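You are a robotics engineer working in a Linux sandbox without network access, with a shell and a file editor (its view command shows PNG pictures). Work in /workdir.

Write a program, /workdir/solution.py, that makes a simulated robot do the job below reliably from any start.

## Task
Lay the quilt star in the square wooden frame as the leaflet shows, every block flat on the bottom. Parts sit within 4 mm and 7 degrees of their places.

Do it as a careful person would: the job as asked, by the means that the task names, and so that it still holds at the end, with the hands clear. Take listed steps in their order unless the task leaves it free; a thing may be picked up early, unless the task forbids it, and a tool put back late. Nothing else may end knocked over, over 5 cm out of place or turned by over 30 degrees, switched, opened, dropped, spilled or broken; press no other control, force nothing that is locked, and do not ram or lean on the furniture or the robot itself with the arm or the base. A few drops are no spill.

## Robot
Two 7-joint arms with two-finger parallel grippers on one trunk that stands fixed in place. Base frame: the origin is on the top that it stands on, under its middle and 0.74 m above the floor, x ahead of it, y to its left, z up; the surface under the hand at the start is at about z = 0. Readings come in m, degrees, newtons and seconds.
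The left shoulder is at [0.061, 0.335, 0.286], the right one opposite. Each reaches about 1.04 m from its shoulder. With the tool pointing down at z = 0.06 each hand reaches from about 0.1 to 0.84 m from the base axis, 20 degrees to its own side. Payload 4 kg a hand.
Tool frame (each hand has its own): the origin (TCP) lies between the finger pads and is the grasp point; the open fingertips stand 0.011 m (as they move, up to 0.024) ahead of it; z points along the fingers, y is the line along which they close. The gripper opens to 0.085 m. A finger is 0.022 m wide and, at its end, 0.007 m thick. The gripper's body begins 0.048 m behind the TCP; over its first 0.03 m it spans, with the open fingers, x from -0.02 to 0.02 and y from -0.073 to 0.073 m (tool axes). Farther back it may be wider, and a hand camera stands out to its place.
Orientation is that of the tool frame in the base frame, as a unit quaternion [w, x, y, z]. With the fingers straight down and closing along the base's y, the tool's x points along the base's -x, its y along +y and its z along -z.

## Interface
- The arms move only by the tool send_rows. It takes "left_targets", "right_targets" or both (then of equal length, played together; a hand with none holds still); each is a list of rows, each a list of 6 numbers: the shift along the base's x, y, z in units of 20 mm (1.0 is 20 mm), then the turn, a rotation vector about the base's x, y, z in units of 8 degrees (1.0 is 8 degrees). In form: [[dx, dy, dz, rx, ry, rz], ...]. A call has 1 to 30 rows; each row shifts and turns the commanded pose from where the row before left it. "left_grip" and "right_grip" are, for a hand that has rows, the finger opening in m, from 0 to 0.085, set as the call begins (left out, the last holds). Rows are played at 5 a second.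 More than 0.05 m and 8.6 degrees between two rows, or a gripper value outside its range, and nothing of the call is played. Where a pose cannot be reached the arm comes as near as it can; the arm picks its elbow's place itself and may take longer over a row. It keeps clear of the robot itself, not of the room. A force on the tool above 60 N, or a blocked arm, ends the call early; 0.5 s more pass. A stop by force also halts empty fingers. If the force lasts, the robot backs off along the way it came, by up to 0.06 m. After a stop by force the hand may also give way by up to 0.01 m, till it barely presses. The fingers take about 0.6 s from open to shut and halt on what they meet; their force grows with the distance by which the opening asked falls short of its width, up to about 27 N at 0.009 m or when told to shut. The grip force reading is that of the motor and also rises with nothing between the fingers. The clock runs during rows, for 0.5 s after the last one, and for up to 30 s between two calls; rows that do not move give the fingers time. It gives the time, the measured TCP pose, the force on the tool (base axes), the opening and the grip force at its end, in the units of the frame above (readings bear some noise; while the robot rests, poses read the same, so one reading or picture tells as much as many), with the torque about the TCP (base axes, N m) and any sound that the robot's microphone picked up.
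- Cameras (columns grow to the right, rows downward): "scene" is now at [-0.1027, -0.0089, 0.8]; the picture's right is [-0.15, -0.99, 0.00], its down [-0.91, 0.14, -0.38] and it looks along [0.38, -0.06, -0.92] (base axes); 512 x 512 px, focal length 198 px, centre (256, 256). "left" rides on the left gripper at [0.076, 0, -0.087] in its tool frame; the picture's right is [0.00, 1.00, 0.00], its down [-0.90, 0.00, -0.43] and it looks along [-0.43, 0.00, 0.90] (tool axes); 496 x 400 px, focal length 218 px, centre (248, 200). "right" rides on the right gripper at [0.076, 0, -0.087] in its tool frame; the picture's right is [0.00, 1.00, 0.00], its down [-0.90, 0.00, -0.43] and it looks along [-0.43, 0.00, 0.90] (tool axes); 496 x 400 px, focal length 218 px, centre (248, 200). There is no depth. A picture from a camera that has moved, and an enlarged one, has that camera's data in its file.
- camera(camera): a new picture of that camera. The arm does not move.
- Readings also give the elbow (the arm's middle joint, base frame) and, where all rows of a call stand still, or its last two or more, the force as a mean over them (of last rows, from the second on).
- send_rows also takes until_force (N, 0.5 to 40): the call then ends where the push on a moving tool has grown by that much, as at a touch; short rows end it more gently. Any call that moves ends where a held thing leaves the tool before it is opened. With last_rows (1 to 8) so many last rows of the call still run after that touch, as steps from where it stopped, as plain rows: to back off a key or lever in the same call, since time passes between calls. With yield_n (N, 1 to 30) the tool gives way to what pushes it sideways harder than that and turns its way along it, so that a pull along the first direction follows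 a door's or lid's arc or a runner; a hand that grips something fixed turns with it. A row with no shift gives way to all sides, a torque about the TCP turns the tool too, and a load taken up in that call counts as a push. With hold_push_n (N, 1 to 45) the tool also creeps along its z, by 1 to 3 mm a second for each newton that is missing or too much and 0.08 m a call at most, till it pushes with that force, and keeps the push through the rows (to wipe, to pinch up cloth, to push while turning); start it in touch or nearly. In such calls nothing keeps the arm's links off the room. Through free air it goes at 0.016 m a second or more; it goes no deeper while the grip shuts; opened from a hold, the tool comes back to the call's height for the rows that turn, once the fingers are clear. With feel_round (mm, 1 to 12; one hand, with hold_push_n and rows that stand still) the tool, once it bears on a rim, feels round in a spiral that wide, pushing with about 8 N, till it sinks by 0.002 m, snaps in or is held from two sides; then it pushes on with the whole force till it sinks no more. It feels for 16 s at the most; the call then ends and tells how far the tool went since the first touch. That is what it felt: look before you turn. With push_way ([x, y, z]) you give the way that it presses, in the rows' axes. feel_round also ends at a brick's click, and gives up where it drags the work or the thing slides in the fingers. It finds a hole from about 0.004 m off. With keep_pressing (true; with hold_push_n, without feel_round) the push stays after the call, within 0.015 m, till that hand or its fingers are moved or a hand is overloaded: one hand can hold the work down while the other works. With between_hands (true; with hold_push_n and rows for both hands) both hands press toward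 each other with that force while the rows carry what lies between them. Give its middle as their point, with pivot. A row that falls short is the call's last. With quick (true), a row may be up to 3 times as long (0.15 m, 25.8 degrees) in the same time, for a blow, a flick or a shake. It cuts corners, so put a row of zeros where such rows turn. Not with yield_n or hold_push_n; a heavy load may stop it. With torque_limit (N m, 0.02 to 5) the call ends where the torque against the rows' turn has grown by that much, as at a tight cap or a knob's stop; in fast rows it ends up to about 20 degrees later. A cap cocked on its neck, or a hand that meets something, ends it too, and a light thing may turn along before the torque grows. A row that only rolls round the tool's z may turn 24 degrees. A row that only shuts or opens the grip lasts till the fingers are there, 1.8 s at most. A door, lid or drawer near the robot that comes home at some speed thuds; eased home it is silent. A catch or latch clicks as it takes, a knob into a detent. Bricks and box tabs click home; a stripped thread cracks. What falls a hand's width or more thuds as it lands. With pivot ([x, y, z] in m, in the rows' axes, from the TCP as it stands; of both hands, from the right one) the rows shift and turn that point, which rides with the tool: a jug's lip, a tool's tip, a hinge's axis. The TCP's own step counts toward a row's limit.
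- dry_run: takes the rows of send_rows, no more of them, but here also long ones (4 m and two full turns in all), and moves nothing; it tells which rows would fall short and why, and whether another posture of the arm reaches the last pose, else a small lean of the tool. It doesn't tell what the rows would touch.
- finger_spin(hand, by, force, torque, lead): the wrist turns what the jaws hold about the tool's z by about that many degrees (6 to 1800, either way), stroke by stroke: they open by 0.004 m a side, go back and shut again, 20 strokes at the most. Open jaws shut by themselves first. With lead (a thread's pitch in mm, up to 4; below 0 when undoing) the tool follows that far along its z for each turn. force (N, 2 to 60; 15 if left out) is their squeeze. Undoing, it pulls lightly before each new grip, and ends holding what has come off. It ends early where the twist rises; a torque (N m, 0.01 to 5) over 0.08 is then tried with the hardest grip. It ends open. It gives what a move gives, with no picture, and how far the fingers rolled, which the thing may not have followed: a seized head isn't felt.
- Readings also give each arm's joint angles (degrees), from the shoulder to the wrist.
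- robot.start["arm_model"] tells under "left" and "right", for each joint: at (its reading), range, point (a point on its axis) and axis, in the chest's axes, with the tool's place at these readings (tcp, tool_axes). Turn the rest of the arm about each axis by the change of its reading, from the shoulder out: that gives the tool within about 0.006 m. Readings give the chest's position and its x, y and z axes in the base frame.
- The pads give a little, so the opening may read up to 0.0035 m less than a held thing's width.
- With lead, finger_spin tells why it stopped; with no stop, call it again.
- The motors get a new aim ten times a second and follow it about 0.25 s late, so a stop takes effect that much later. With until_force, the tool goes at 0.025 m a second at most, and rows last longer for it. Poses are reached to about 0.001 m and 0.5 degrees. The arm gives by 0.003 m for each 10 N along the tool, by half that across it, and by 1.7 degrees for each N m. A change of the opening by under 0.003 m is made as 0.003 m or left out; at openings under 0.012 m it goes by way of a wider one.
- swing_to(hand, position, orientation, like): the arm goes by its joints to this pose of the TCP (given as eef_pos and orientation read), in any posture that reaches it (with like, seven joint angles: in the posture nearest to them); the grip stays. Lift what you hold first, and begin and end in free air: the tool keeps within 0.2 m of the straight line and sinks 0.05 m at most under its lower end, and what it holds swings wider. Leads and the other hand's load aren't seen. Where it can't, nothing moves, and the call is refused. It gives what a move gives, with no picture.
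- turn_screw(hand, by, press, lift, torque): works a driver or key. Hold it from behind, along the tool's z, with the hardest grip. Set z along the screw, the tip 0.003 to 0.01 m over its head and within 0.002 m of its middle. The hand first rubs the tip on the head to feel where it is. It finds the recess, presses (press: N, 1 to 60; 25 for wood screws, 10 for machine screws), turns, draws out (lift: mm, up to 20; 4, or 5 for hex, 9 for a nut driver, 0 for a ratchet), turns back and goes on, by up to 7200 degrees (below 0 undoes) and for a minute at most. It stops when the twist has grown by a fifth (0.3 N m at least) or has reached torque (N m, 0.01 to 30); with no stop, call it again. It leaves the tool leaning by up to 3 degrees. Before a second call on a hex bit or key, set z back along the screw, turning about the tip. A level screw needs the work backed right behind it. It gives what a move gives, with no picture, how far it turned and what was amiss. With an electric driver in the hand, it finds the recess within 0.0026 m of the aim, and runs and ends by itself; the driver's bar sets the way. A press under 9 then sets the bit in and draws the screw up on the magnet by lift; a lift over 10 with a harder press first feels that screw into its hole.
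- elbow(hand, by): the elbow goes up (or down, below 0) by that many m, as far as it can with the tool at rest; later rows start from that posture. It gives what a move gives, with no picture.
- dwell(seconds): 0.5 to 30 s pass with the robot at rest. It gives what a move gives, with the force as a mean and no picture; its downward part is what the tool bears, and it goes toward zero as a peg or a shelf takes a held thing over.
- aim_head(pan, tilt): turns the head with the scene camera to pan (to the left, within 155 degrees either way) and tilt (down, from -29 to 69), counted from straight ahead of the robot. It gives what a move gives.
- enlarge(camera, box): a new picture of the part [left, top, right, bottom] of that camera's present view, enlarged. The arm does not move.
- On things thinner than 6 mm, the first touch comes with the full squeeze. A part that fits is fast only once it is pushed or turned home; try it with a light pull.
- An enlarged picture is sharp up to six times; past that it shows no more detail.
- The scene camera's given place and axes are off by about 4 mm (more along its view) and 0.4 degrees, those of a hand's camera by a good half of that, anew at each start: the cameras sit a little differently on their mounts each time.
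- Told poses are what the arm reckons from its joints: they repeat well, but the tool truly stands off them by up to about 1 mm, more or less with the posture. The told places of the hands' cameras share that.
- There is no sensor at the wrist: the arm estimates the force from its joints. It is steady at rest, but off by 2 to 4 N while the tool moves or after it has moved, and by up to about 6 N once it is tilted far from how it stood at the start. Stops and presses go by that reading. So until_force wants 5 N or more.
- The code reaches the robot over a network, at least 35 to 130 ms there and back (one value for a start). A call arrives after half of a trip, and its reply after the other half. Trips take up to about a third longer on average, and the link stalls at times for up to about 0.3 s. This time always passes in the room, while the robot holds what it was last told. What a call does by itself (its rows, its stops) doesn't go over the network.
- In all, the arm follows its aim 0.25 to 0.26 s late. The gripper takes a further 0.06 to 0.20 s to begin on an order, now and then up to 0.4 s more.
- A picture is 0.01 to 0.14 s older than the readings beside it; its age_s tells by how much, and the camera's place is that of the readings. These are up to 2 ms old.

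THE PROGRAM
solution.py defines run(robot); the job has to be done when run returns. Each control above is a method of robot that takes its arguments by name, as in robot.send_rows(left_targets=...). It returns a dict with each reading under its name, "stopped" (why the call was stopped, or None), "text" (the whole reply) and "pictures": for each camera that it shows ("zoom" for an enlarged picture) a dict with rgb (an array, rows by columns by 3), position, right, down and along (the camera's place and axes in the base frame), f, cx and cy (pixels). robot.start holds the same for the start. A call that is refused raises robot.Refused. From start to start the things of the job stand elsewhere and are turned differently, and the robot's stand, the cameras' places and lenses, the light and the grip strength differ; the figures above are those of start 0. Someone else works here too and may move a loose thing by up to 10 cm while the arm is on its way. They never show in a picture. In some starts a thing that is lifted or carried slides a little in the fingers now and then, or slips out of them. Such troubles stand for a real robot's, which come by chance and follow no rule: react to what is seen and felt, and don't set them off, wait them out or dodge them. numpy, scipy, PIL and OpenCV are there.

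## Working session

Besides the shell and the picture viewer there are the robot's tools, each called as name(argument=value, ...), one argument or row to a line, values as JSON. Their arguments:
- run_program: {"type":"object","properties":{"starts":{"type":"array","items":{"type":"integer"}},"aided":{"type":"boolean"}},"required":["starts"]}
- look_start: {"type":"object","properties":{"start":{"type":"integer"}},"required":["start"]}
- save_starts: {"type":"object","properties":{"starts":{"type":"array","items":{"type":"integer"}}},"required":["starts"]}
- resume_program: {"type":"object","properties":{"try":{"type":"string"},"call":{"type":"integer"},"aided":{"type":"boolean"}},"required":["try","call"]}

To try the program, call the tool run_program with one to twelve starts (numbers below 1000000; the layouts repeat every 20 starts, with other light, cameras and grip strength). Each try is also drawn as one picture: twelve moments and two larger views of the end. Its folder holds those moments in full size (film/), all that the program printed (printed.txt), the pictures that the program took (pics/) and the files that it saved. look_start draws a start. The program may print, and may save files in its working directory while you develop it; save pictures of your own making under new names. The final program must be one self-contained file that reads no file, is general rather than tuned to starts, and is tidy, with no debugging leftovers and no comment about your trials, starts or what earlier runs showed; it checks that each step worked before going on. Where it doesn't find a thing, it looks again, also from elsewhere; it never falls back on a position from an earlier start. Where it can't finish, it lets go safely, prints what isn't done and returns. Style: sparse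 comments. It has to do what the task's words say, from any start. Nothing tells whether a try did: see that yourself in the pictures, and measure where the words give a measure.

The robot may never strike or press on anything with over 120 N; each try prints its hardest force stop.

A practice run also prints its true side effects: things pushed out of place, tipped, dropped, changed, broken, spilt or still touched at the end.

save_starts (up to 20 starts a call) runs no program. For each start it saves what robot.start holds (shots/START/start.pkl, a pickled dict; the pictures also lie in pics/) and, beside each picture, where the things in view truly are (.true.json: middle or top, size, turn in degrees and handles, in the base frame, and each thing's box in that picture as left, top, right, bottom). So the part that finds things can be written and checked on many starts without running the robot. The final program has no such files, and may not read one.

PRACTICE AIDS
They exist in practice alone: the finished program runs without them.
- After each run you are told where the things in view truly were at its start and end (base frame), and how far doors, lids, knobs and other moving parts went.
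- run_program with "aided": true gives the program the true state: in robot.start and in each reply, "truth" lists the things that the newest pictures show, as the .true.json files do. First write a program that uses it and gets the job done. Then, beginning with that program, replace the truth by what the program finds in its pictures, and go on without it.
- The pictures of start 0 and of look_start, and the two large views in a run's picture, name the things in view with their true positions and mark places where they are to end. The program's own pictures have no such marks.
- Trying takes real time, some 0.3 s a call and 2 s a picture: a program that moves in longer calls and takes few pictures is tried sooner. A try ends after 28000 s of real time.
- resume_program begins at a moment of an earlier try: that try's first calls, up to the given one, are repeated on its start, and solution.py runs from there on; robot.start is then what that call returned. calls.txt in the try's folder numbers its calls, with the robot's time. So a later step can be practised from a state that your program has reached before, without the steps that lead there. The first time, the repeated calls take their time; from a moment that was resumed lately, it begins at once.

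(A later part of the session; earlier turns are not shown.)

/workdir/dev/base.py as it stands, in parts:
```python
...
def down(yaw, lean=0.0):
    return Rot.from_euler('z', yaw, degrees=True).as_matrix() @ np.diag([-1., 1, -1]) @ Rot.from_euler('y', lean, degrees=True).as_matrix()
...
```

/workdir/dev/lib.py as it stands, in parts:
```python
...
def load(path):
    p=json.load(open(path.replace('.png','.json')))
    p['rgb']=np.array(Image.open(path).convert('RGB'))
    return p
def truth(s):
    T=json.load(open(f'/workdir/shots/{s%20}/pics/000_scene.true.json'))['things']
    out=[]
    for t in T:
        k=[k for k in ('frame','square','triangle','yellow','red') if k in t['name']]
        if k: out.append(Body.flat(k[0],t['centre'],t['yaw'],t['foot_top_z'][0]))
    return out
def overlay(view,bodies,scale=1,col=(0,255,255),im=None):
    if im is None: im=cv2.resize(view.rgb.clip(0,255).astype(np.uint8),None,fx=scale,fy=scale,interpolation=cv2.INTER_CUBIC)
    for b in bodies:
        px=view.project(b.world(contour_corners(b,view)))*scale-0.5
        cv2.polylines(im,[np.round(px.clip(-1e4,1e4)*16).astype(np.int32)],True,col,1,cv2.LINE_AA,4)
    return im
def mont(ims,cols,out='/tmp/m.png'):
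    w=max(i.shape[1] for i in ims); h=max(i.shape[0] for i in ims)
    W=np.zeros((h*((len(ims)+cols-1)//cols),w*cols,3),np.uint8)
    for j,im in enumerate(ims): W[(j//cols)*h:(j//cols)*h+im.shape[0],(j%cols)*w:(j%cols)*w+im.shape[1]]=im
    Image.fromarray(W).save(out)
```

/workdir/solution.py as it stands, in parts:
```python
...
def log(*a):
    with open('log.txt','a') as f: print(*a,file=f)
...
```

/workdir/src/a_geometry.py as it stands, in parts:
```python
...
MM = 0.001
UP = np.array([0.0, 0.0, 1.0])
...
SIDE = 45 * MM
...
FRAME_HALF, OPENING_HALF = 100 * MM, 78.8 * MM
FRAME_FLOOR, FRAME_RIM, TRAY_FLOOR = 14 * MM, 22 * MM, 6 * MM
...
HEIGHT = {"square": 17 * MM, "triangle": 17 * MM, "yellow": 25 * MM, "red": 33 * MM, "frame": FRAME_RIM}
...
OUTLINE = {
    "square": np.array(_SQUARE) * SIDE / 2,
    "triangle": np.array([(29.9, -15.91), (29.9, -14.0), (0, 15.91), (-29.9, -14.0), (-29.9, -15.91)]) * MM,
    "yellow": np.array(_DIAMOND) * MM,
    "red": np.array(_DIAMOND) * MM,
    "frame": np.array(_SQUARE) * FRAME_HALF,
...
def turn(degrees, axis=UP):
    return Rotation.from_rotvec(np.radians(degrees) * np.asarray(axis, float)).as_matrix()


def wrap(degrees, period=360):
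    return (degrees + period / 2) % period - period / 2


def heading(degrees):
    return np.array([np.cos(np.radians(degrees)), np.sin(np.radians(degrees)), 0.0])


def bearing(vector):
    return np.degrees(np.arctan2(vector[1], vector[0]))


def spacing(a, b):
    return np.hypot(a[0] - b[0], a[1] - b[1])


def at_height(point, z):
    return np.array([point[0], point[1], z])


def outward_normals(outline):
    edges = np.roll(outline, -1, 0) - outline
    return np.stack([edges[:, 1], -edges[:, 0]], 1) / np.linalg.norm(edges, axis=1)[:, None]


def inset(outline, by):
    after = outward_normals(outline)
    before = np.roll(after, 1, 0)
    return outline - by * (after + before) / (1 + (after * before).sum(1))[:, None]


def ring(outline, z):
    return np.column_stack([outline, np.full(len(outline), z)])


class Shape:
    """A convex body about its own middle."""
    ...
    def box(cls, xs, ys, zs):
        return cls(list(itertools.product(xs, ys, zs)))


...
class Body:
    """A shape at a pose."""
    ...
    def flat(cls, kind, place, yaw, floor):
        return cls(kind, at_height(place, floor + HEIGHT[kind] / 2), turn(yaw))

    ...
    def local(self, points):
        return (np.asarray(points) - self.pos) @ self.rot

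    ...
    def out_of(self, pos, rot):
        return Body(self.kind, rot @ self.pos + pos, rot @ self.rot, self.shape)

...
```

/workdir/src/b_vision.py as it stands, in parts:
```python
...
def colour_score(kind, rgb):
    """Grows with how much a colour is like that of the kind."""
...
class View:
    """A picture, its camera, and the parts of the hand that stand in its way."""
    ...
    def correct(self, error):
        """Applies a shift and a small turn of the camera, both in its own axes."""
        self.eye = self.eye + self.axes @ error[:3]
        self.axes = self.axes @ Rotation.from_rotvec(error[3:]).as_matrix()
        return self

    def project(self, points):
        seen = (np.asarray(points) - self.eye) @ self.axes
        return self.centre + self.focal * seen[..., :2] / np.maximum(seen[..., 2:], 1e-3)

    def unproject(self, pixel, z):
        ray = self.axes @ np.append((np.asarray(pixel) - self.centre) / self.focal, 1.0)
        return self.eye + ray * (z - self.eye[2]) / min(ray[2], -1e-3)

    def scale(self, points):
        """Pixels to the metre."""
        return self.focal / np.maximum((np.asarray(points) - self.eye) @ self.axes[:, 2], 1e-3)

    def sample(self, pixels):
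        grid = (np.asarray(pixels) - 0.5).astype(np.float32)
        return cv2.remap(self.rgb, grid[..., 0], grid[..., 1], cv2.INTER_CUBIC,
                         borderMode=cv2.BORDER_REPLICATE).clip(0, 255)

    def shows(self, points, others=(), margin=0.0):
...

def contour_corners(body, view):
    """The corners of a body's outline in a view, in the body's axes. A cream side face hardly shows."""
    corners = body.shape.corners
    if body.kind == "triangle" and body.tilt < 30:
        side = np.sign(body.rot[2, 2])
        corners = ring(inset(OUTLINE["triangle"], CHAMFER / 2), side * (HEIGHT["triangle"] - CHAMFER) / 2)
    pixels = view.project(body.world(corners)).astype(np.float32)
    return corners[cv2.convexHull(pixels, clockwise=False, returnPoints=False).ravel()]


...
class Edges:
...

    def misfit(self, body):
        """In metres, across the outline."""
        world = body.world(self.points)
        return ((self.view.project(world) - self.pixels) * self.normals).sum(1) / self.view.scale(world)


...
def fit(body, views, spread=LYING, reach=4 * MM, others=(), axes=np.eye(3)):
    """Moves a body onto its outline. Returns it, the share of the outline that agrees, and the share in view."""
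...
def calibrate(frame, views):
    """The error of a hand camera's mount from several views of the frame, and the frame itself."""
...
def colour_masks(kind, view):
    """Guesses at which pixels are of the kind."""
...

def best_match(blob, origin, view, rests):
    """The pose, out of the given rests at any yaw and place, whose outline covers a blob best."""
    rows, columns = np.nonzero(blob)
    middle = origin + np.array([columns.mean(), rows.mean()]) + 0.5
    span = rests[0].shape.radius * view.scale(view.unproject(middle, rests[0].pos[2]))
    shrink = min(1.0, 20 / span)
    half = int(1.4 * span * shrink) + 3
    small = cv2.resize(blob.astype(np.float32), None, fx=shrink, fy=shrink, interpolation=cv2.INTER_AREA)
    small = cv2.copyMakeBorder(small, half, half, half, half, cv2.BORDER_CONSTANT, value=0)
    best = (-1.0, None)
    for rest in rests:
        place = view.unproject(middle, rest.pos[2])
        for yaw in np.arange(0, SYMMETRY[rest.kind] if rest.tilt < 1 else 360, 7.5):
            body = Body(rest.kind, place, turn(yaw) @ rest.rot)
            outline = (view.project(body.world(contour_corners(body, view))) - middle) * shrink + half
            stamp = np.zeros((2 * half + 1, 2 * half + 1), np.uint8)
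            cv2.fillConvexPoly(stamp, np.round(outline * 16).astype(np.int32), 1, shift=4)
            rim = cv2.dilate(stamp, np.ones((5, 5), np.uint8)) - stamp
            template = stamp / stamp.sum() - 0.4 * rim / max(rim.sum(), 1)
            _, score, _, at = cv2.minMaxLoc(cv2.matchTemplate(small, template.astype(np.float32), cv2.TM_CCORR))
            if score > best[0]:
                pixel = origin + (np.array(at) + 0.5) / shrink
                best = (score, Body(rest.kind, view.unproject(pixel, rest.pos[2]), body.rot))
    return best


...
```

View /tmp/m.png

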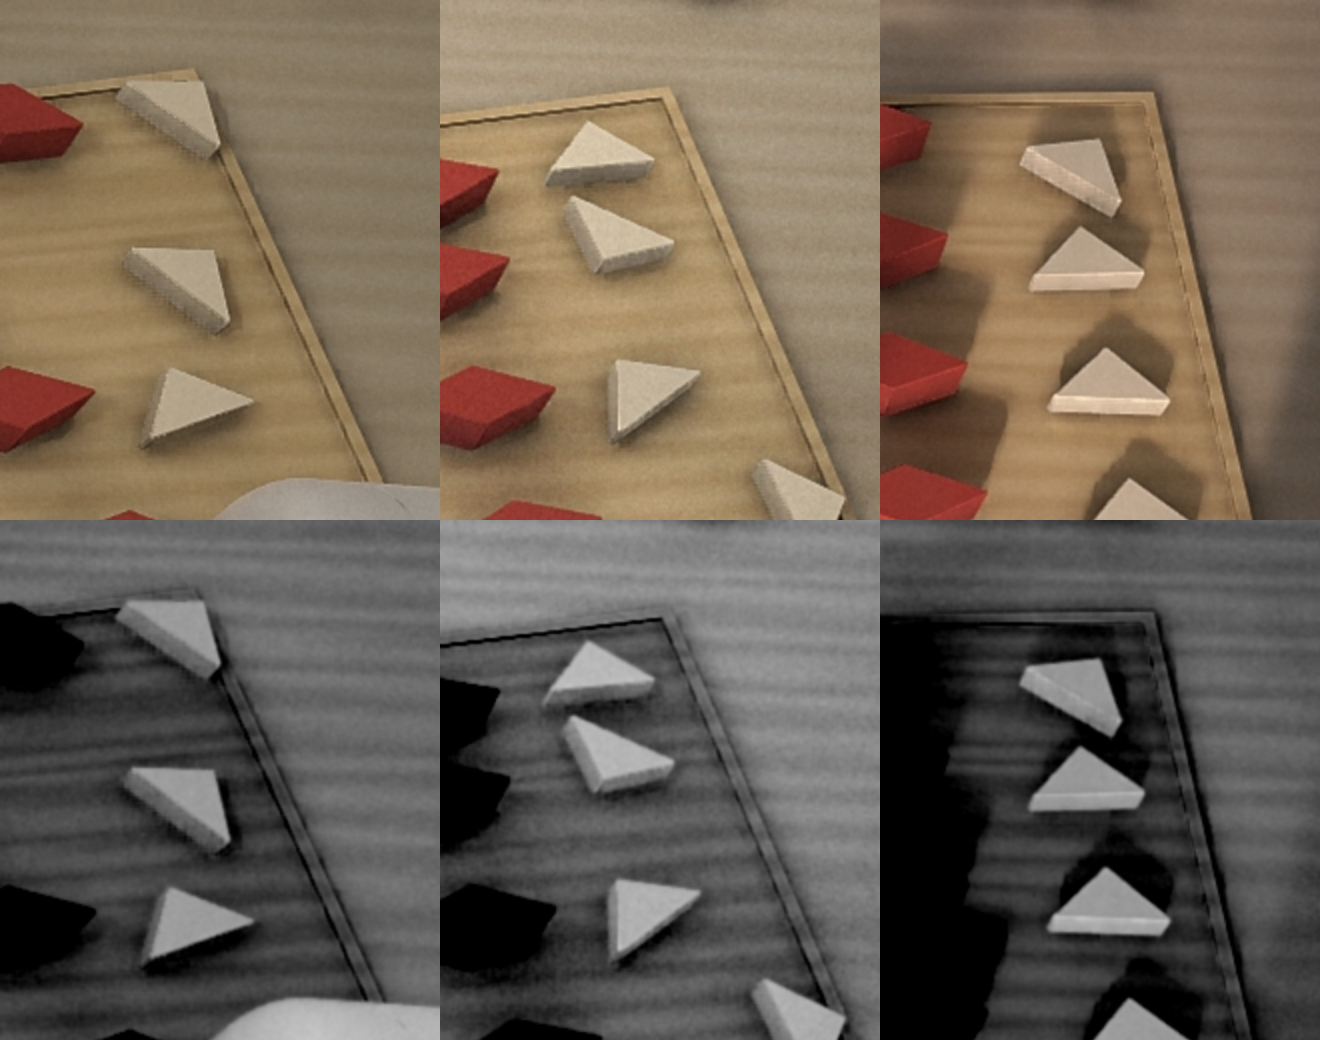

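```bash
cd /workdir && python3 - <<'EOF'
s=open('src/b_vision.py').read()
a=s.index('def contour_corners'); b=s.index('    def misfit')
s=s[:a]+'''def silhouette(points, view):
    """Indices of the points that bound a convex body in a view."""
    return cv2.convexHull(view.project(points).astype(np.float32), clockwise=False, returnPoints=False).ravel()


def visible_edges(body, view):
    """(start, end, room) in the body's axes; room is how many pixels off the next edge begins, if one is near."""
    if body.kind != "triangle":
        corners = body.shape.corners[silhouette(body.corners, view)]
        return [(a, b, np.inf) for a, b in zip(corners, np.roll(corners, -1, 0))]
    eye = body.local(view.eye)
    near = np.sign(eye[2]) * (HEIGHT["triangle"] - CHAMFER) / 2
    corners = ring(inset(OUTLINE["triangle"], CHAMFER / 2), near)[::-1 if near > 0 else 1]
    edges = []
    for a, b in zip(corners, np.roll(corners, -1, 0)):
        across = 2 * near * UP
        pixels = view.project(body.world([a, b, a - across]))
        width = (pixels[2] - pixels[0]) @ outward_normals(pixels)[0]
        if width > 3:
            edges += [(a, b, width / 2), (a - across, b - across, width / 2)]
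        else:
            edges.append((a - across / 2 * (width > 0), b - across / 2 * (width > 0), np.inf))
    return edges


def edge_points(body, view):
    edges = visible_edges(body, view)
    ends = [view.project(body.world([a, b])) for a, b, _ in edges]
    lengths = np.array([np.linalg.norm(pixels[1] - pixels[0]) for pixels in ends])
    step = max(min(5.0, lengths.sum() / 48), min(lengths.sum(), 4000) / 200, 1.0)
    rows = [np.zeros((0, 6))]
    for (a, b, room), pixels, length in zip(edges, ends, lengths):
        count = min(int(length / step), 200)
        if count >= 2:
            shares = (np.arange(count) + 1) / (count + 1)
            rows.append(np.hstack([a + shares[:, None] * (b - a),
                                   np.tile([*outward_normals(pixels)[0], room], (count, 1))]))
    rows = np.vstack(rows)
    return rows[:, :3], rows[:, 3:5], rows[:, 5]


class Edges:
    """Where a body's edges are found in a view, within `reach` of where they should be."""

    def __init__(self, body, view, reach, others=()):
        self.view = view
        points, normals, room = edge_points(body, view)
        world = body.world(points)
        lifted = world + 2.5 * MM * (view.eye - world) / np.linalg.norm(view.eye - world, axis=1)[:, None]
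        clear = view.shows(lifted, others, 0.3 * MM)
        self.share_in_view = clear.mean() if len(clear) else 0.0
        self.tried = int(clear.sum())
        points, normals, room, world = points[clear], normals[clear], room[clear], world[clear]
        found, offsets = np.zeros(0, bool), np.zeros(0)
        pixels = view.project(world)
        if self.tried:
            span = np.clip(np.minimum(reach * view.scale(world), room), 2.0, 40.0)
            found, offsets = self._search(body.kind, pixels, normals, span, np.isfinite(room))
        self.points, self.normals = points[found], normals[found]
        self.pixels = (pixels + offsets[:, None] * normals)[found]

    def _search(self, kind, pixels, normals, span, either_way):
        half = int(2 * span.max()) + 8
        steps = np.arange(-half, half + 1) / 2
        colours = self.view.sample(pixels[:, None] + steps[None, :, None] * normals[:, None])
        score = colour_score(kind, colours)
        drop = np.zeros_like(score)
        drop[:, 3:-3] = score[:, :-6] - score[:, 6:]
        drop[either_way] = np.abs(drop[either_way])
        nearness = np.where(np.abs(steps) <= span[:, None], 1 - 0.5 * (steps / span[:, None]) ** 2, 0)
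        best = (np.minimum(drop, 0.3 + 0.2 * drop) * nearness).argmax(1).clip(8, len(steps) - 9)
        rows = np.arange(len(best))[:, None]
        window = colours[rows, best[:, None] + np.arange(-6, 7)]
        contrast = window[:, 2] - window[:, -3]
        slope = np.einsum("ijk,ik->ij", window[:, :-2] - window[:, 2:], contrast)
        peak = 2 + slope[:, 2:-2].argmax(1)
        before, at, after = (slope[rows[:, 0], peak + k] for k in (-1, 0, 1))
        vertex = (0.5 * (before - after) / np.minimum(before - 2 * at + after, -1e-6)).clip(-0.5, 0.5)
        strong = drop[rows[:, 0], best] > (0.04 if kind == "triangle" else 0.12)
        return strong, steps[best] + (peak - 5 + vertex) / 2

'''+s[b:]
a=s.index('def best_match')
s=s[:a]+'''def fill(shape, pixels):
    hull = cv2.convexHull(np.round(np.clip(pixels, -1000, 1000) * 16).astype(np.int32))
    return cv2.fillConvexPoly(np.zeros(shape, np.uint8), hull, 1, shift=4)


def best_match(blob, origin, view, rest, corners):
    """The yaw and place at which the given corners of a resting body cover a blob best."""
    rows, columns = np.nonzero(blob)
    middle = origin + np.array([columns.mean(), rows.mean()]) + 0.5
    place = view.unproject(middle, rest.pos[2])
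    span = rest.shape.radius * view.scale(place)
    shrink = min(1.0, 20 / span)
    half = int(1.4 * span * shrink) + 3
    small = cv2.resize(blob.astype(np.float32), None, fx=shrink, fy=shrink, interpolation=cv2.INTER_AREA)
    small = cv2.copyMakeBorder(small, half, half, half, half, cv2.BORDER_CONSTANT, value=0)
    best = (-1.0, None)
    for yaw in np.arange(0, SYMMETRY[rest.kind] if rest.tilt < 1 else 360, 7.5):
        body = Body(rest.kind, place, turn(yaw) @ rest.rot)
        stamp = fill((2 * half + 1,) * 2, (view.project(body.world(corners)) - middle) * shrink + half)
        rim = cv2.dilate(stamp, np.ones((5, 5), np.uint8)) - stamp
        template = stamp / max(stamp.sum(), 1) - 0.4 * rim / max(rim.sum(), 1)
        _, score, _, at = cv2.minMaxLoc(cv2.matchTemplate(small, template.astype(np.float32), cv2.TM_CCORR))
        if score > best[0]:
            pixel = origin + (np.array(at) + 0.5) / shrink
            best = (score, Body(rest.kind, view.unproject(pixel, rest.pos[2]), body.rot))
    return best


def blobs(kind, view, z, wanted):
    """Patches of the kind's colour and about its size, as (mask, origin, pixels of one such thing)."""
    single = kind in ("triangle", "frame")
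    seen = []
    for mask in colour_masks(kind, view):
        mask = cv2.morphologyEx(mask.astype(np.uint8), cv2.MORPH_OPEN, np.ones((3, 3), np.uint8))
        _, labels, stats, middles = cv2.connectedComponentsWithStats(mask)
        for label in 1 + np.flatnonzero(stats[1:, 4] > 30):
            place = view.unproject(middles[label] + 0.5, z)
            if spacing(place, view.eye) > 1.5 * view.eye[2] + 0.1 or not wanted(place):
                continue
            left, top, width, height = stats[label, :4]
            blob = labels[top:top + height, left:left + width] == label
            if kind == "frame":
                blob = fill(blob.shape, np.argwhere(blob)[:, ::-1]) > 0
            pixels = view.project(Body(kind, place, np.eye(3)).corners).astype(np.float32)
            area = max(cv2.contourArea(cv2.convexHull(pixels)), 1)
            size = blob.sum() / area
            if 0.35 < size < (1.5 if single else 5) and not any(
                    spacing(place, p) < 4 * MM and abs(size - s) < 0.12 for p, s in seen):
                seen.append((place, size))
                yield blob, np.array([left, top]), area


def distinct(found):
    kept = []
    for body, agreement in sorted(found, key=lambda item: -item[1]):
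        if all(spacing(body.pos, other.pos) > 22 * MM for other, _ in kept):
            kept.append((body, agreement))
    return kept


def detect(kind, view, floor=TRAY_FLOOR / 2, wanted=lambda place: True, others=()):
    """All things of a kind that lie flat in a view, as (body, agreement), the surest first."""
    rest = Body.flat(kind, (0, 0), 0, floor)
    stamps = [rest.shape.corners]
    if kind == "triangle":
        stamps.append(ring(OUTLINE[kind], HEIGHT[kind] / 2))
    found = []
    for (blob, origin, area), corners in itertools.product(blobs(kind, view, rest.pos[2], wanted), stamps):
        for _ in range(1 if kind in ("triangle", "frame") else 4):
            if blob.sum() < 0.35 * area:
                break
            score, body = best_match(blob, origin, view, rest, corners)
            if score < 0.45:
                break
            spread = (0.02, 0.02, 0.003, 0, 0, 0.5)
            body, agreement, in_view = fit(body, [view], spread, 0.15 * body.shape.radius, others)
            if in_view > 0.5 and agreement > 0.5:
                found.append((body, agreement))
            stamp = fill(blob.shape, view.project(body.corners) - origin)
            blob = blob & (cv2.dilate(stamp, np.ones((3, 3), np.uint8)) == 0)
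    return distinct(found)
'''
open('src/b_vision.py','w').write(s)
s=open('dev/lib.py').read()
s=s.replace("px=view.project(b.world(contour_corners(b,view)))*scale-0.5\n        cv2.polylines(im,[np.round(px.clip(-1e4,1e4)*16).astype(np.int32)],True,col,1,cv2.LINE_AA,4)",
"for p,q,_ in visible_edges(b,view):\n            px=view.project(b.world([p,q]))*scale-0.5\n            cv2.polylines(im,[np.round(px.clip(-1e4,1e4)*16).astype(np.int32)],False,col,1,cv2.LINE_AA,4)")
open('dev/lib.py','w').write(s)
EOF
cat > dev/t2.py <<'EOF'
import sys; sys.path.insert(0,'/workdir/dev')
from lib import *
import time
for s in (1,3,5,7,12,19):
    T=truth(s)
    fs=sorted(glob.glob(f'/workdir/runs/008_start{s}/pics/*_zoom.png'))[:3]
    t=time.time()
    for k in ('triangle',):
        o=[]
        for b,q in distinct(sum([detect(k,View(load(f))) for f in fs],[])):
                m=min([x for x in T if x.kind==k],key=lambda x:spacing(x.pos,b.pos))
                d=spacing(m.pos,b.pos)*1e3
                o.append(f"{d:.0f}/{wrap(b.yaw-m.yaw,SYMMETRY[k]):.0f}/{q:.2f}" if d<25 else f"X{q:.2f}")
        print(s,k,' '.join(o),round(time.time()-t,2))
EOF
python3 dev/t2.py
```

```text
1 triangle 5/0/1.00 3/0/0.98 3/-0/0.98 6/1/0.91 X0.60 X0.52 X0.51 7.46
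3 triangle 10/0/0.93 10/-0/0.91 11/0/0.83 13/-0/0.78 X0.63 X0.54 X0.53 X0.52 X0.52 X0.51 8.71
5 triangle 10/1/0.96 9/0/0.94 10/1/0.91 10/1/0.87 5.32
7 triangle 5/-0/0.91 6/-1/0.84 6/0/0.73 5.32
12 triangle 3/0/0.98 3/1/0.98 5/1/0.91 5/-1/0.84 X0.61 X0.58 X0.52 6.49
19 triangle 5/-134/1.00 1/1/1.00 0/1/0.98 5/-135/0.86 X0.54 X0.54 X0.52 X0.51 X0.51 X0.51 5.02
```

```bash
cd /workdir && python3 -c "
import json
for t in json.load(open('shots/19/pics/000_scene.true.json'))['things']:
    if 'tri' in t['name']: print(t['centre'],t['size'],t['yaw'])
"
cat > dev/t3.py <<'EOF'
import sys; sys.path.insert(0,'/workdir/dev')
from lib import *
f=sorted(glob.glob(f'/workdir/runs/008_start19/pics/*_zoom.png'))[2]
v=View(load(f)); B=[b for b,q in detect('triangle',v) if q>0.7]
c=v.project(np.mean([b.pos for b in B],0)).astype(int)*3
im=overlay(v,B,3)[c[1]-350:c[1]+350,c[0]-200:c[0]+200]
print([(b.pos.round(3),round(b.yaw)) for b in B])
mont([im],1)
EOF
python3 dev/t3.py
```

```text
[0.252, -0.306, 0.015] [0.06, 0.032, 0.017] -88.0
[0.328, -0.306, 0.015] [0.06, 0.032, 0.017] -93.0
[0.404, -0.306, 0.015] [0.06, 0.032, 0.017] -89.0
[0.466, -0.316, 0.015] [0.06, 0.032, 0.017] -128.0
[(array([ 0.252, -0.307,  0.012]), -87), (array([ 0.404, -0.305,  0.011]), -88), (array([ 0.328, -0.306,  0.012]), -92), (array([ 0.466, -0.315,  0.011]), -128)]
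```

View /tmp/m.png

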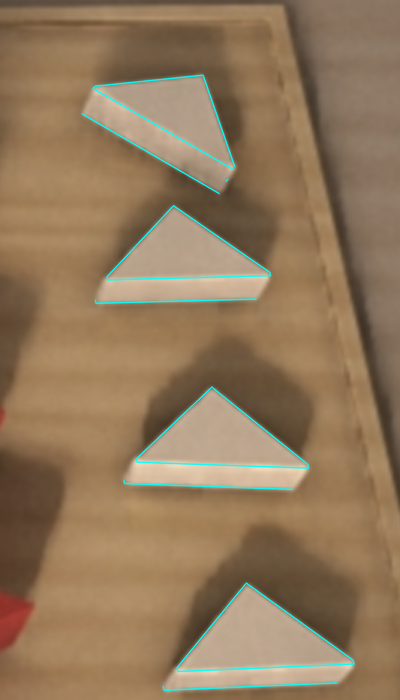

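```bash
cd /workdir && python3 - <<'EOF'
s=open('src/b_vision.py').read()
s=s.replace('''            if in_view > 0.5 and agreement > 0.5:
                found.append((body, agreement))''','''            if agreement > 0.6 and agreement * in_view > 0.45:
                found.append((body, agreement * in_view))''')
s=s.replace('''as (body, agreement), the surest first''','''as (body, share of its edges found), the surest first''')
open('src/b_vision.py','w').write(s)
s=open('src/a_geometry.py').read()
s+='''

# ---------------------------------------------------------------- the hand

CAMERA = np.array([0.076, 0.0, -0.087])


def fingertip(gap):
    """How far the fingertips stand ahead of the TCP."""
    return np.interp(gap, (0, 0.0205, 0.0323, 0.0454, 0.0605, 0.0704, 0.085),
                     (0.024, 0.0243, 0.0236, 0.0218, 0.019, 0.0163, 0.0111))


def hand_parts(pos, rot, gap):
    """Convex bodies that cover the gripper: the two pads first."""
    tip, half = fingertip(gap), gap / 2
    pad = Shape.box((-0.012, 0.012), (half, half + 0.008), (tip - 0.04, tip))
    knuckle = Shape.box((-0.015, 0.015), (half + 0.004, half + 0.022), (tip - 0.045, tip - 0.016))
    link = Shape([(x, y, z) for x in (-0.021, 0.021) for y, z in (
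        (half - 0.001, tip - 0.036), (half + 0.027, tip - 0.026), (0.075, -0.07), (0.004, -0.07))])
    palm = Shape.box((-0.03, 0.03), (-0.04, 0.04), (-0.16, -0.062))
    return [Body("hand", pos, rot @ turn(angle), shape)
            for shape in (pad, knuckle, link) for angle in (0, 180)] + [Body("hand", pos, rot, palm)]
'''
open('src/a_geometry.py','w').write(s)
EOF
cat > dev/t4.py <<'EOF'
import sys; sys.path.insert(0,'/workdir/dev')
from lib import *
np.set_printoptions(precision=1,suppress=True,linewidth=200)
def toolpose(p):
    v=View(p); C=np.array([[0,1,0],[-0.9,0,-0.43],[-0.43,0,0.9]]).T; C/=np.linalg.norm(C,axis=0)
    R=v.axes@C.T; return v.eye-R@CAMERA,R
P='runs/007_start1/pics/'; Q='runs/008_start1/pics/'
ims=[]
for f,g in ((Q+'020_left.png',.085),(P+'015_left.png',.045),(P+'054_right.png',.032)):
    p=load(f); v=View(p); ims.append(overlay(v,hand_parts(*toolpose(p),g)))
E={}
for h in ('left','right'):
    E[h]=calibrate(truth(1)[0],[View(load(f)) for f in sorted(glob.glob(Q+f'*_{h}.png'))[1:4]])[0]
for k,h,g,ns in (('square','left',.0451,(12,16,18)),('yellow','left',.032,(32,35,37)),('triangle','right',.0317,(51,55,57)),('red','right',.032,(71,74,76))):
  for n in ns:
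    p=load(P+f'{n:03d}_zoom.png'); pos,R=toolpose(p); v=View(p,hand_parts(pos,R,g)).correct(E[h])
    best=None
    for y in {'square':(0,),'triangle':(0,180)}.get(k,(22.5,-22.5)):
        b0=Body(k,[0,0,fingertip(g)-0.0065+HEIGHT[k]/2],np.diag([-1.,1,-1])@turn(y)).out_of(pos,R)
        b,q,sh=fit(b0,[v],(4e-3,.3e-3,1e-3,.005,.02,.01),axes=R)
        if best is None or q>best[1]: best=(b,q,sh,b0)
    b,q,sh,b0=best
    print(k,n,R.T@(b.pos-b0.pos)*1e3,R.T@Rotation.from_matrix(b.rot@b0.rot.T).as_rotvec(degrees=True),round(q,2),round(sh,2))
    if n in (35,51,55): ims.append(overlay(v,[b]))
mont(ims,3)
EOF
python3 dev/t4.py
```

```text
square 12 [ 0.9  0.1 -0.5] [ 0.1 -0.4 -0.1] 1.0 1.0
square 16 [ 0.9  0.1 -0.5] [ 0.  -0.6 -0.1] 1.0 1.0
square 18 [ 1.   0.1 -0.5] [ 0.   0.3 -0.1] 0.98 0.56
yellow 32 [-0.6  0.1  0.6] [ 0.  -0.4 -0.2] 1.0 1.0
yellow 35 [-0.6  0.1  0.6] [ 0.  -0.6 -0.2] 1.0 1.0
yellow 37 [-0.6  0.1  0.7] [ 0.  -0.3 -0.1] 1.0 0.6
triangle 51 [-0.1  0.1 -1.4] [ 0.2  0.9 -0.2] 0.95 1.0
triangle 55 [-0.2  0.  -1.2] [ 0.2  1.  -0.1] 0.94 1.0
triangle 57 [-0.3  0.1 -0.7] [ 0.3  1.9 -0.5] 0.98 0.67
red 71 [ 0.2  0.2 -0.6] [ 0.  -0.1  0.2] 0.99 1.0
red 74 [ 0.1  0.2 -0.5] [ 0.  -0.1  0.2] 1.0 1.0
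red 76 [ 0.1  0.1 -0. ] [ 0.1 -0.3  0.5] 1.0 0.6
```

View /tmp/m.png

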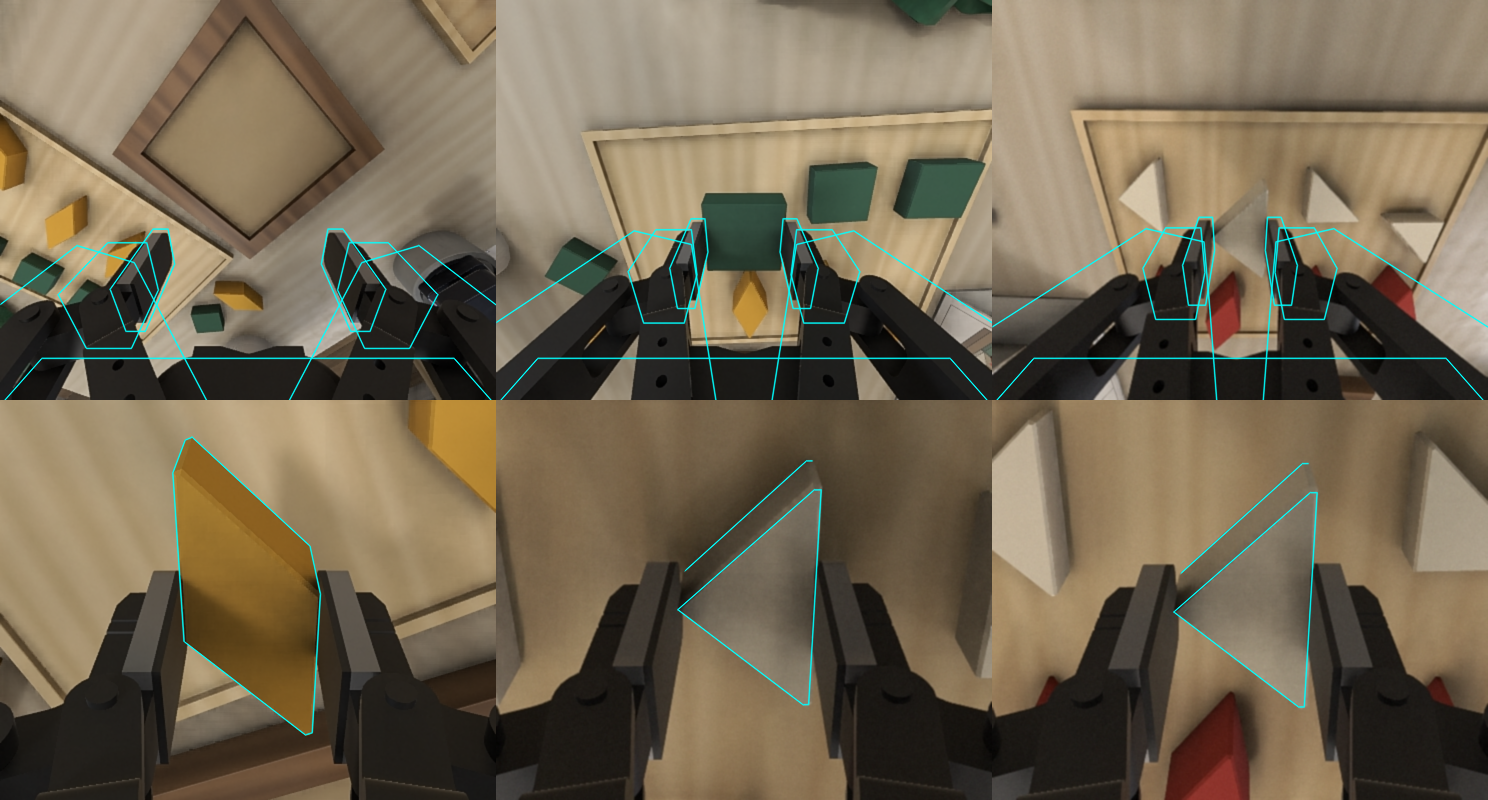

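```bash
cd /workdir && python3 - <<'EOF'
s=open('src/a_geometry.py').read()
s=s[:s.index('\n\n# ---------------------------------------------------------------- the hand')]
s+='''

def gaps(body, other, shifts):
    """The gap between two flat bodies as seen from above, for each shift of the first."""
    mine, theirs = (b.corners[:, :2] for b in (body, other))
    mine, theirs = (points[ConvexHull(points).vertices] for points in (mine, theirs))
    normals = np.vstack([outward_normals(mine), -outward_normals(theirs)])
    return ((theirs @ normals.T).min(0) - (mine @ normals.T).max(0) - shifts[:, :2] @ normals.T).max(1)


def seat(kind, quarter):
    """A block's place in the frame's axes. Corners and sides lie at the walls, which leaves the star its play."""
    wall = OPENING_HALF - 0.1 * MM
    star = SIDE * np.cos(np.radians(22.5))
    place, yaw = {
        "square": (np.full(2, wall - SIDE / 2), 0),
        "triangle": ((wall - OUTLINE["triangle"][2, 1], 0), 90),
        "yellow": ((star + 2 * MM) * heading(22.5), 22.5),
        "red": ((star + 1.3 * MM) * heading(67.5), 67.5),
    }[kind]
    return Body.flat(kind, place, yaw, FRAME_FLOOR - FRAME_RIM / 2).out_of(np.zeros(3), turn(90 * quarter))


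# ---------------------------------------------------------------- the hand

CAMERA = np.array([0.076, 0.0, -0.087])
WIDTH = {"square": SIDE, "triangle": 31.8 * MM, "yellow": 31.9 * MM, "red": 31.9 * MM}
DEPTH = {"square": 6.5 * MM, "triangle": 6.5 * MM, "yellow": 6 * MM, "red": 6 * MM}
FACINGS = {"square": (0, 90, 180, 270), "triangle": (0, 180),
           "yellow": (22.5, -22.5, 157.5, 202.5), "red": (22.5, -22.5, 157.5, 202.5)}


def tool(facing, lean=0.0):
    """Fingers down with the camera toward `facing`; a lean points the fingers that way."""
    return turn(facing) @ np.diag([1.0, -1.0, -1.0]) @ turn(lean, (0, 1, 0))


def facing_of(rot):
    return bearing(rot[:, 1]) + 90


def fingertip(gap):
    """How far the fingertips stand ahead of the TCP."""
    return np.interp(gap, (0, 0.0205, 0.0323, 0.0454, 0.0605, 0.0704, 0.085),
                     (0.024, 0.0243, 0.0236, 0.0218, 0.019, 0.0163, 0.0111))


def hand_parts(pos, rot, gap):
    """Convex bodies that cover the gripper."""
    tip, half = fingertip(gap), gap / 2

    def slab(width, *section):
        return Shape([(x, y, z) for x in (-width, width) for y, z in section])

    pad = Shape.box((-0.012, 0.012), (half, half + 0.008), (tip - 0.04, tip))
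    knuckle = slab(0.015, (half + 0.004, tip - 0.016), (half + 0.014, tip - 0.018),
                   (half + 0.026, tip - 0.045), (half + 0.004, tip - 0.045))
    link = slab(0.02, (half, tip - 0.038), (half + 0.024, tip - 0.038), (0.045 + 0.7 * half, -0.065), (0.005, -0.07))
    palm = Shape.box((-0.035, 0.035), (-0.04, 0.04), (-0.16, -0.06))
    return [Body("hand", pos, rot @ turn(angle), shape)
            for shape in (pad, knuckle, link) for angle in (0, 180)] + [Body("hand", pos, rot, palm)]


def finger_points(gap):
    """Points on the outside of both fingers, in the tool's axes."""
    section = ((0, 0), (0.007, 0), (0.007, 0.01), (0.013, 0.018), (0.019, 0.03), (0.026, 0.045))
    return np.array([(x, side * (gap / 2 + out), fingertip(gap) - back)
                     for x in np.linspace(-0.011, 0.011, 5) for side in (-1, 1) for out, back in section])
'''
open('src/a_geometry.py','w').write(s)
EOF
cat > src/c_arm.py <<'EOF'


# ---------------------------------------------------------------- moving

UPPER_ARM, FOREARM, HAND_LENGTH = 0.4208, 0.3143, 0.3095
JOINT_SIGNS = {"left": (-1, 1, 1, 1, 1, 1, 1), "right": (1, 1, -1, 1, -1, 1, -1)}
SHOULDER = {"left": np.array([0.06, 0.33, 0.286]), "right": np.array([0.06, -0.33, 0.286])}
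REST = {"left": np.array([0.21, 0.62, 0.18]), "right": np.array([0.49, -0.43, 0.17])}
NEAREST, FARTHEST, WRIST_ROLL = 0.275, 0.71, 135
TRAVEL_HEIGHT = 0.105


class Trouble(Exception):
    """A step did not work; the table has to be looked over before going on."""


class Arm:
    def __init__(self, robot, side):
        self.robot, self.side, self.shoulder = robot, side, SHOULDER[side]
        self.camera_error = None
        self.held = None
        self.resting = False
        self._read(robot.start, aim_there=True)

    def _read(self, reply, aim_there):
        w, x, y, z = reply[self.side + "_orientation"]
        self.pos = np.array(reply[self.side + "_eef_pos"], float)
        self.rot = Rotation.from_quat([x, y, z, w]).as_matrix()
        self.gap = reply[self.side + "_finger_gap"]
        self.elbow = np.array(reply[self.side + "_elbow"], float)
        if aim_there:
            self.aim = (self.pos, self.rot)

    def azimuth(self, pos):
        return bearing(pos - self.shoulder)

    def posture(self, pos, rot):
        """The joint angles with the elbow up, and the elbow's place."""
        wrist = pos - HAND_LENGTH * rot[:, 2] - self.shoulder
        span = np.linalg.norm(wrist)
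        along = wrist / span
        upward = UP - along[2] * along
        ahead = (UPPER_ARM ** 2 + span ** 2 - FOREARM ** 2) / (2 * span)
        elbow = ahead * along + np.sqrt(max(UPPER_ARM ** 2 - ahead ** 2, 1e-6)) * upward / np.linalg.norm(upward)
        angles, axes = [], np.eye(3)
        for link in (elbow, wrist - elbow, rot[:, 2]):
            link = axes.T @ link / np.linalg.norm(link)
            angles += [bearing(link), np.degrees(np.arccos(np.clip(link[2], -1, 1)))]
            axes = axes @ turn(angles[-2]) @ turn(angles[-1], (0, 1, 0))
        return np.array(angles + [bearing(-axes.T @ rot[:, 0])]), self.shoulder + elbow

    def strain(self, pos, rot):
        """Zero for an easy pose, more near the arm's limits or the trunk, infinite beyond them."""
        wrist = pos - HAND_LENGTH * rot[:, 2]
        span = spacing(wrist, self.shoulder)
        if not NEAREST - 0.005 < span < FARTHEST:
            return np.inf
        angles, _ = self.posture(pos, rot)
        roll = abs(angles[6])
        hand = pos + np.array([(0, 0.04, -0.07), (0, -0.04, -0.07), (0.06, 0, -0.09), (0, 0, -0.2)]) @ rot.T
        room = min(spacing(point, post) for point in hand for post in (*SHOULDER.values(), (0.01, 0))) - 0.085
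        if roll > WRIST_ROLL or angles[5] > 112 or room < 0:
            return np.inf
        return (max(0, roll - 70) / 50) ** 2 + max(0, span - 0.66) * 30 + max(0, 0.03 - room) * 60

    def line(self, start, pos, rot, step=0.04):
        """Poses along a straight line, bent around the shoulder, with the wrist turned the way that it can go."""
        begin, turned = start
        first, last = facing_of(turned), facing_of(rot)
        wrists = [p - HAND_LENGTH * r[:, 2] for p, r in (start, (pos, rot))]
        sweep = wrap(last - first)
        if abs(sweep) > 30:
            before, after = (self.azimuth(wrist) for wrist in wrists)
            sweep = after + wrap(last - after) - before - wrap(first - before)
        slant = turn(-first) @ turned
        tilt = Rotation.from_matrix(turn(-last) @ rot @ slant.T).as_rotvec()
        nearest = min(NEAREST + 0.01, *(spacing(wrist, self.shoulder) for wrist in wrists))
        count = int(max(np.linalg.norm(pos - begin) / step, np.hypot(sweep, np.degrees(np.linalg.norm(tilt))) / 8)) + 1
        while True:
            poses = []
            for share in np.arange(1, count + 1) / count:
                p = begin + share * (pos - begin)
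                r = turn(first + share * sweep) @ Rotation.from_rotvec(share * tilt).as_matrix() @ slant
                wrist = p - HAND_LENGTH * r[:, 2]
                poses.append((p + max(0, nearest - spacing(wrist, self.shoulder)) * heading(self.azimuth(wrist)), r))
            if np.linalg.norm(np.diff([begin] + [p for p, _ in poses], axis=0), axis=1).max() < 0.048:
                return poses
            count += 1

    def route(self, pos, rot, height=TRAVEL_HEIGHT, step=0.04):
        """Up to `height`, across, and down."""
        poses = [self.aim]
        if self.aim[0][2] < height - 2 * MM:
            poses += self.line(self.aim, at_height(self.aim[0], height), self.aim[1], 0.02)
            poses.append(poses[-1])
        poses += self.line(poses[-1], at_height(pos, max(height, pos[2])), rot, step)
        if pos[2] < height - 0.1 * MM:
            poses += [poses[-1]] + self.line(poses[-1], pos, rot, 0.02)
        return poses[1:]

    def _rows(self, poses):
        return [[*map(float, (p - before) / 0.02),
                 *map(float, Rotation.from_matrix(r @ turned.T).as_rotvec(degrees=True) / 8)]
                for (before, turned), (p, r) in zip([self.aim] + poses, poses)]

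    def can_follow(self, poses):
        every = len(poses) // 30 + 1
        rows = self._rows(poses[(len(poses) - 1) % every::every])
        text = self.robot.dry_run(**{self.side + "_targets": rows})["text"]
        if "fall short" in text: log("dry", self.side, text)
        return "fall short" not in text

    def follow(self, poses, gap=None, **options):
        """Returns why the arm was stopped, or None."""
        self.resting = False
        if gap is not None:
            options[self.side + "_grip"] = float(np.clip(gap, 0, 0.085))
        for first in range(0, len(poses), 30):
            part = poses[first:first + 30]
            reply = self.robot.send_rows(**{self.side + "_targets": self._rows(part)}, **options)
            self.aim = part[-1]
            self._read(reply, aim_there=bool(reply["stopped"]))
            log("  go", self.side[0], reply["t"], "aim", part[-1][0] * 1e3, "err", (self.pos - part[-1][0]) * 1e3, Rotation.from_matrix(self.rot @ part[-1][1].T).as_rotvec(degrees=True), "F", reply[self.side + "_ft_force"], "gap", self.gap, "j7", reply[self.side + "_joint angles"][6], "el", (self.elbow - self.posture(self.pos, self.rot)[1]) * 100, reply["stopped"] or "", [l for l in reply["text"].split("\n") if "sound" in l or "heard" in l] or "")
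            if reply["stopped"]:
                return reply["stopped"]
            if np.linalg.norm(self.pos - self.aim[0]) > 8 * MM:
                self.aim = (self.pos, self.rot)
                return "the arm fell short"
        return None

    def go(self, poses, gap=None):
        stopped = self.follow(poses, gap)
        if stopped:
            raise Trouble(stopped)

    def grip(self, gap):
        self.follow([self.aim], gap)

    def swing(self, pos, rot):
        x, y, z, w = map(float, Rotation.from_matrix(rot).as_quat())
        like = self.posture(pos, rot)[0] * JOINT_SIGNS[self.side]
        try:
            reply = self.robot.swing_to(hand=self.side, position=[*map(float, pos)],
                                        orientation=[w, x, y, z], like=[*map(float, like)])
        except self.robot.Refused as why:
            log("swing refused", why)
            return False
        self._read(reply, aim_there=True)
        log("swing", self.side, reply["t"], self.pos * 1e3, reply["stopped"], reply[self.side + "_joint angles"])
        return not reply["stopped"]

    def rest_pose(self):
        return REST[self.side], tool(self.azimuth(REST[self.side]))

    def rest(self):
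        if not self.resting:
            self.go(self.route(*self.rest_pose()))
            self.resting = True

    def look(self, point=None, radius=None):
        """A picture from the hand camera, enlarged around a point if one is given."""
        if point is None:
            picture = self.robot.camera(camera=self.side)["pictures"][self.side]
        else:
            picture = enlarged(self.robot, self.side, self.lens, self.pos, self.rot, point, radius)
        view = View(picture, hand_parts(self.pos, self.rot, self.gap))
        return view if self.camera_error is None else view.correct(self.camera_error)

    @property
    def lens(self):
        start = self.robot.start
        w, x, y, z = start[self.side + "_orientation"]
        rot = Rotation.from_quat([x, y, z, w]).as_matrix()
        view = View(start["pictures"][self.side])
        view.eye, view.axes = rot.T @ (view.eye - start[self.side + "_eef_pos"]), rot.T @ view.axes
        return view


def enlarged(robot, camera, lens, pos, rot, point, radius):
    local = rot.T @ (point - pos)
    half = np.minimum(radius * lens.scale(local) * lens.size / lens.size[1], lens.size / 2)
    middle = np.clip(lens.project(local), half, lens.size - half)
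    box = [int(round(v)) for v in (*(middle - half), *(middle + half))]
    return robot.enlarge(camera=camera, box=box)["pictures"]["zoom"]
EOF
cat > dev/t5.py <<'EOF'
import sys; sys.path.insert(0,'/workdir/dev')
from lib import *
def free_map(views):
    xs,ys=np.arange(0.05,0.56,0.002),np.arange(-0.6,0.6,0.002)
    grid=np.stack([*np.meshgrid(xs,ys,indexing='ij'),np.full((len(xs),len(ys)),0.004)],-1)
    plain=np.zeros(grid.shape[:2],bool); im=np.zeros(grid.shape,np.uint8)
    for v in views:
        px=v.project(grid); inside=((px>4)&(px<v.size-4)).all(-1)
        c=v.sample(px); im[inside]=c[inside]
        l=cv2.GaussianBlur(np.log(c+6),(0,0),0.8)
        rough=np.hypot(*np.gradient(l[...,2]))
        warm,gold=l[...,0]-l[...,1],l[...,1]-l[...,2]
        plain|=inside&(rough<0.045)&(warm>0.03)&(warm<0.3)&(gold>0.05)&(gold<0.45)
    d=ndimage.distance_transform_edt(np.pad(plain,1))[1:-1,1:-1]*0.002
    im[~plain]//=3; im[d>0.048]=(0,200,255)
    return im[::-1,::-1]
mont([free_map([View(load(f)) for f in sorted(glob.glob(f'/workdir/runs/008_start{s}/pics/*_zoom.png'))[:3]]) for s in (1,3,5,7,12,19)],2)
EOF
python3 dev/t5.py
```

```text
(no output)
```

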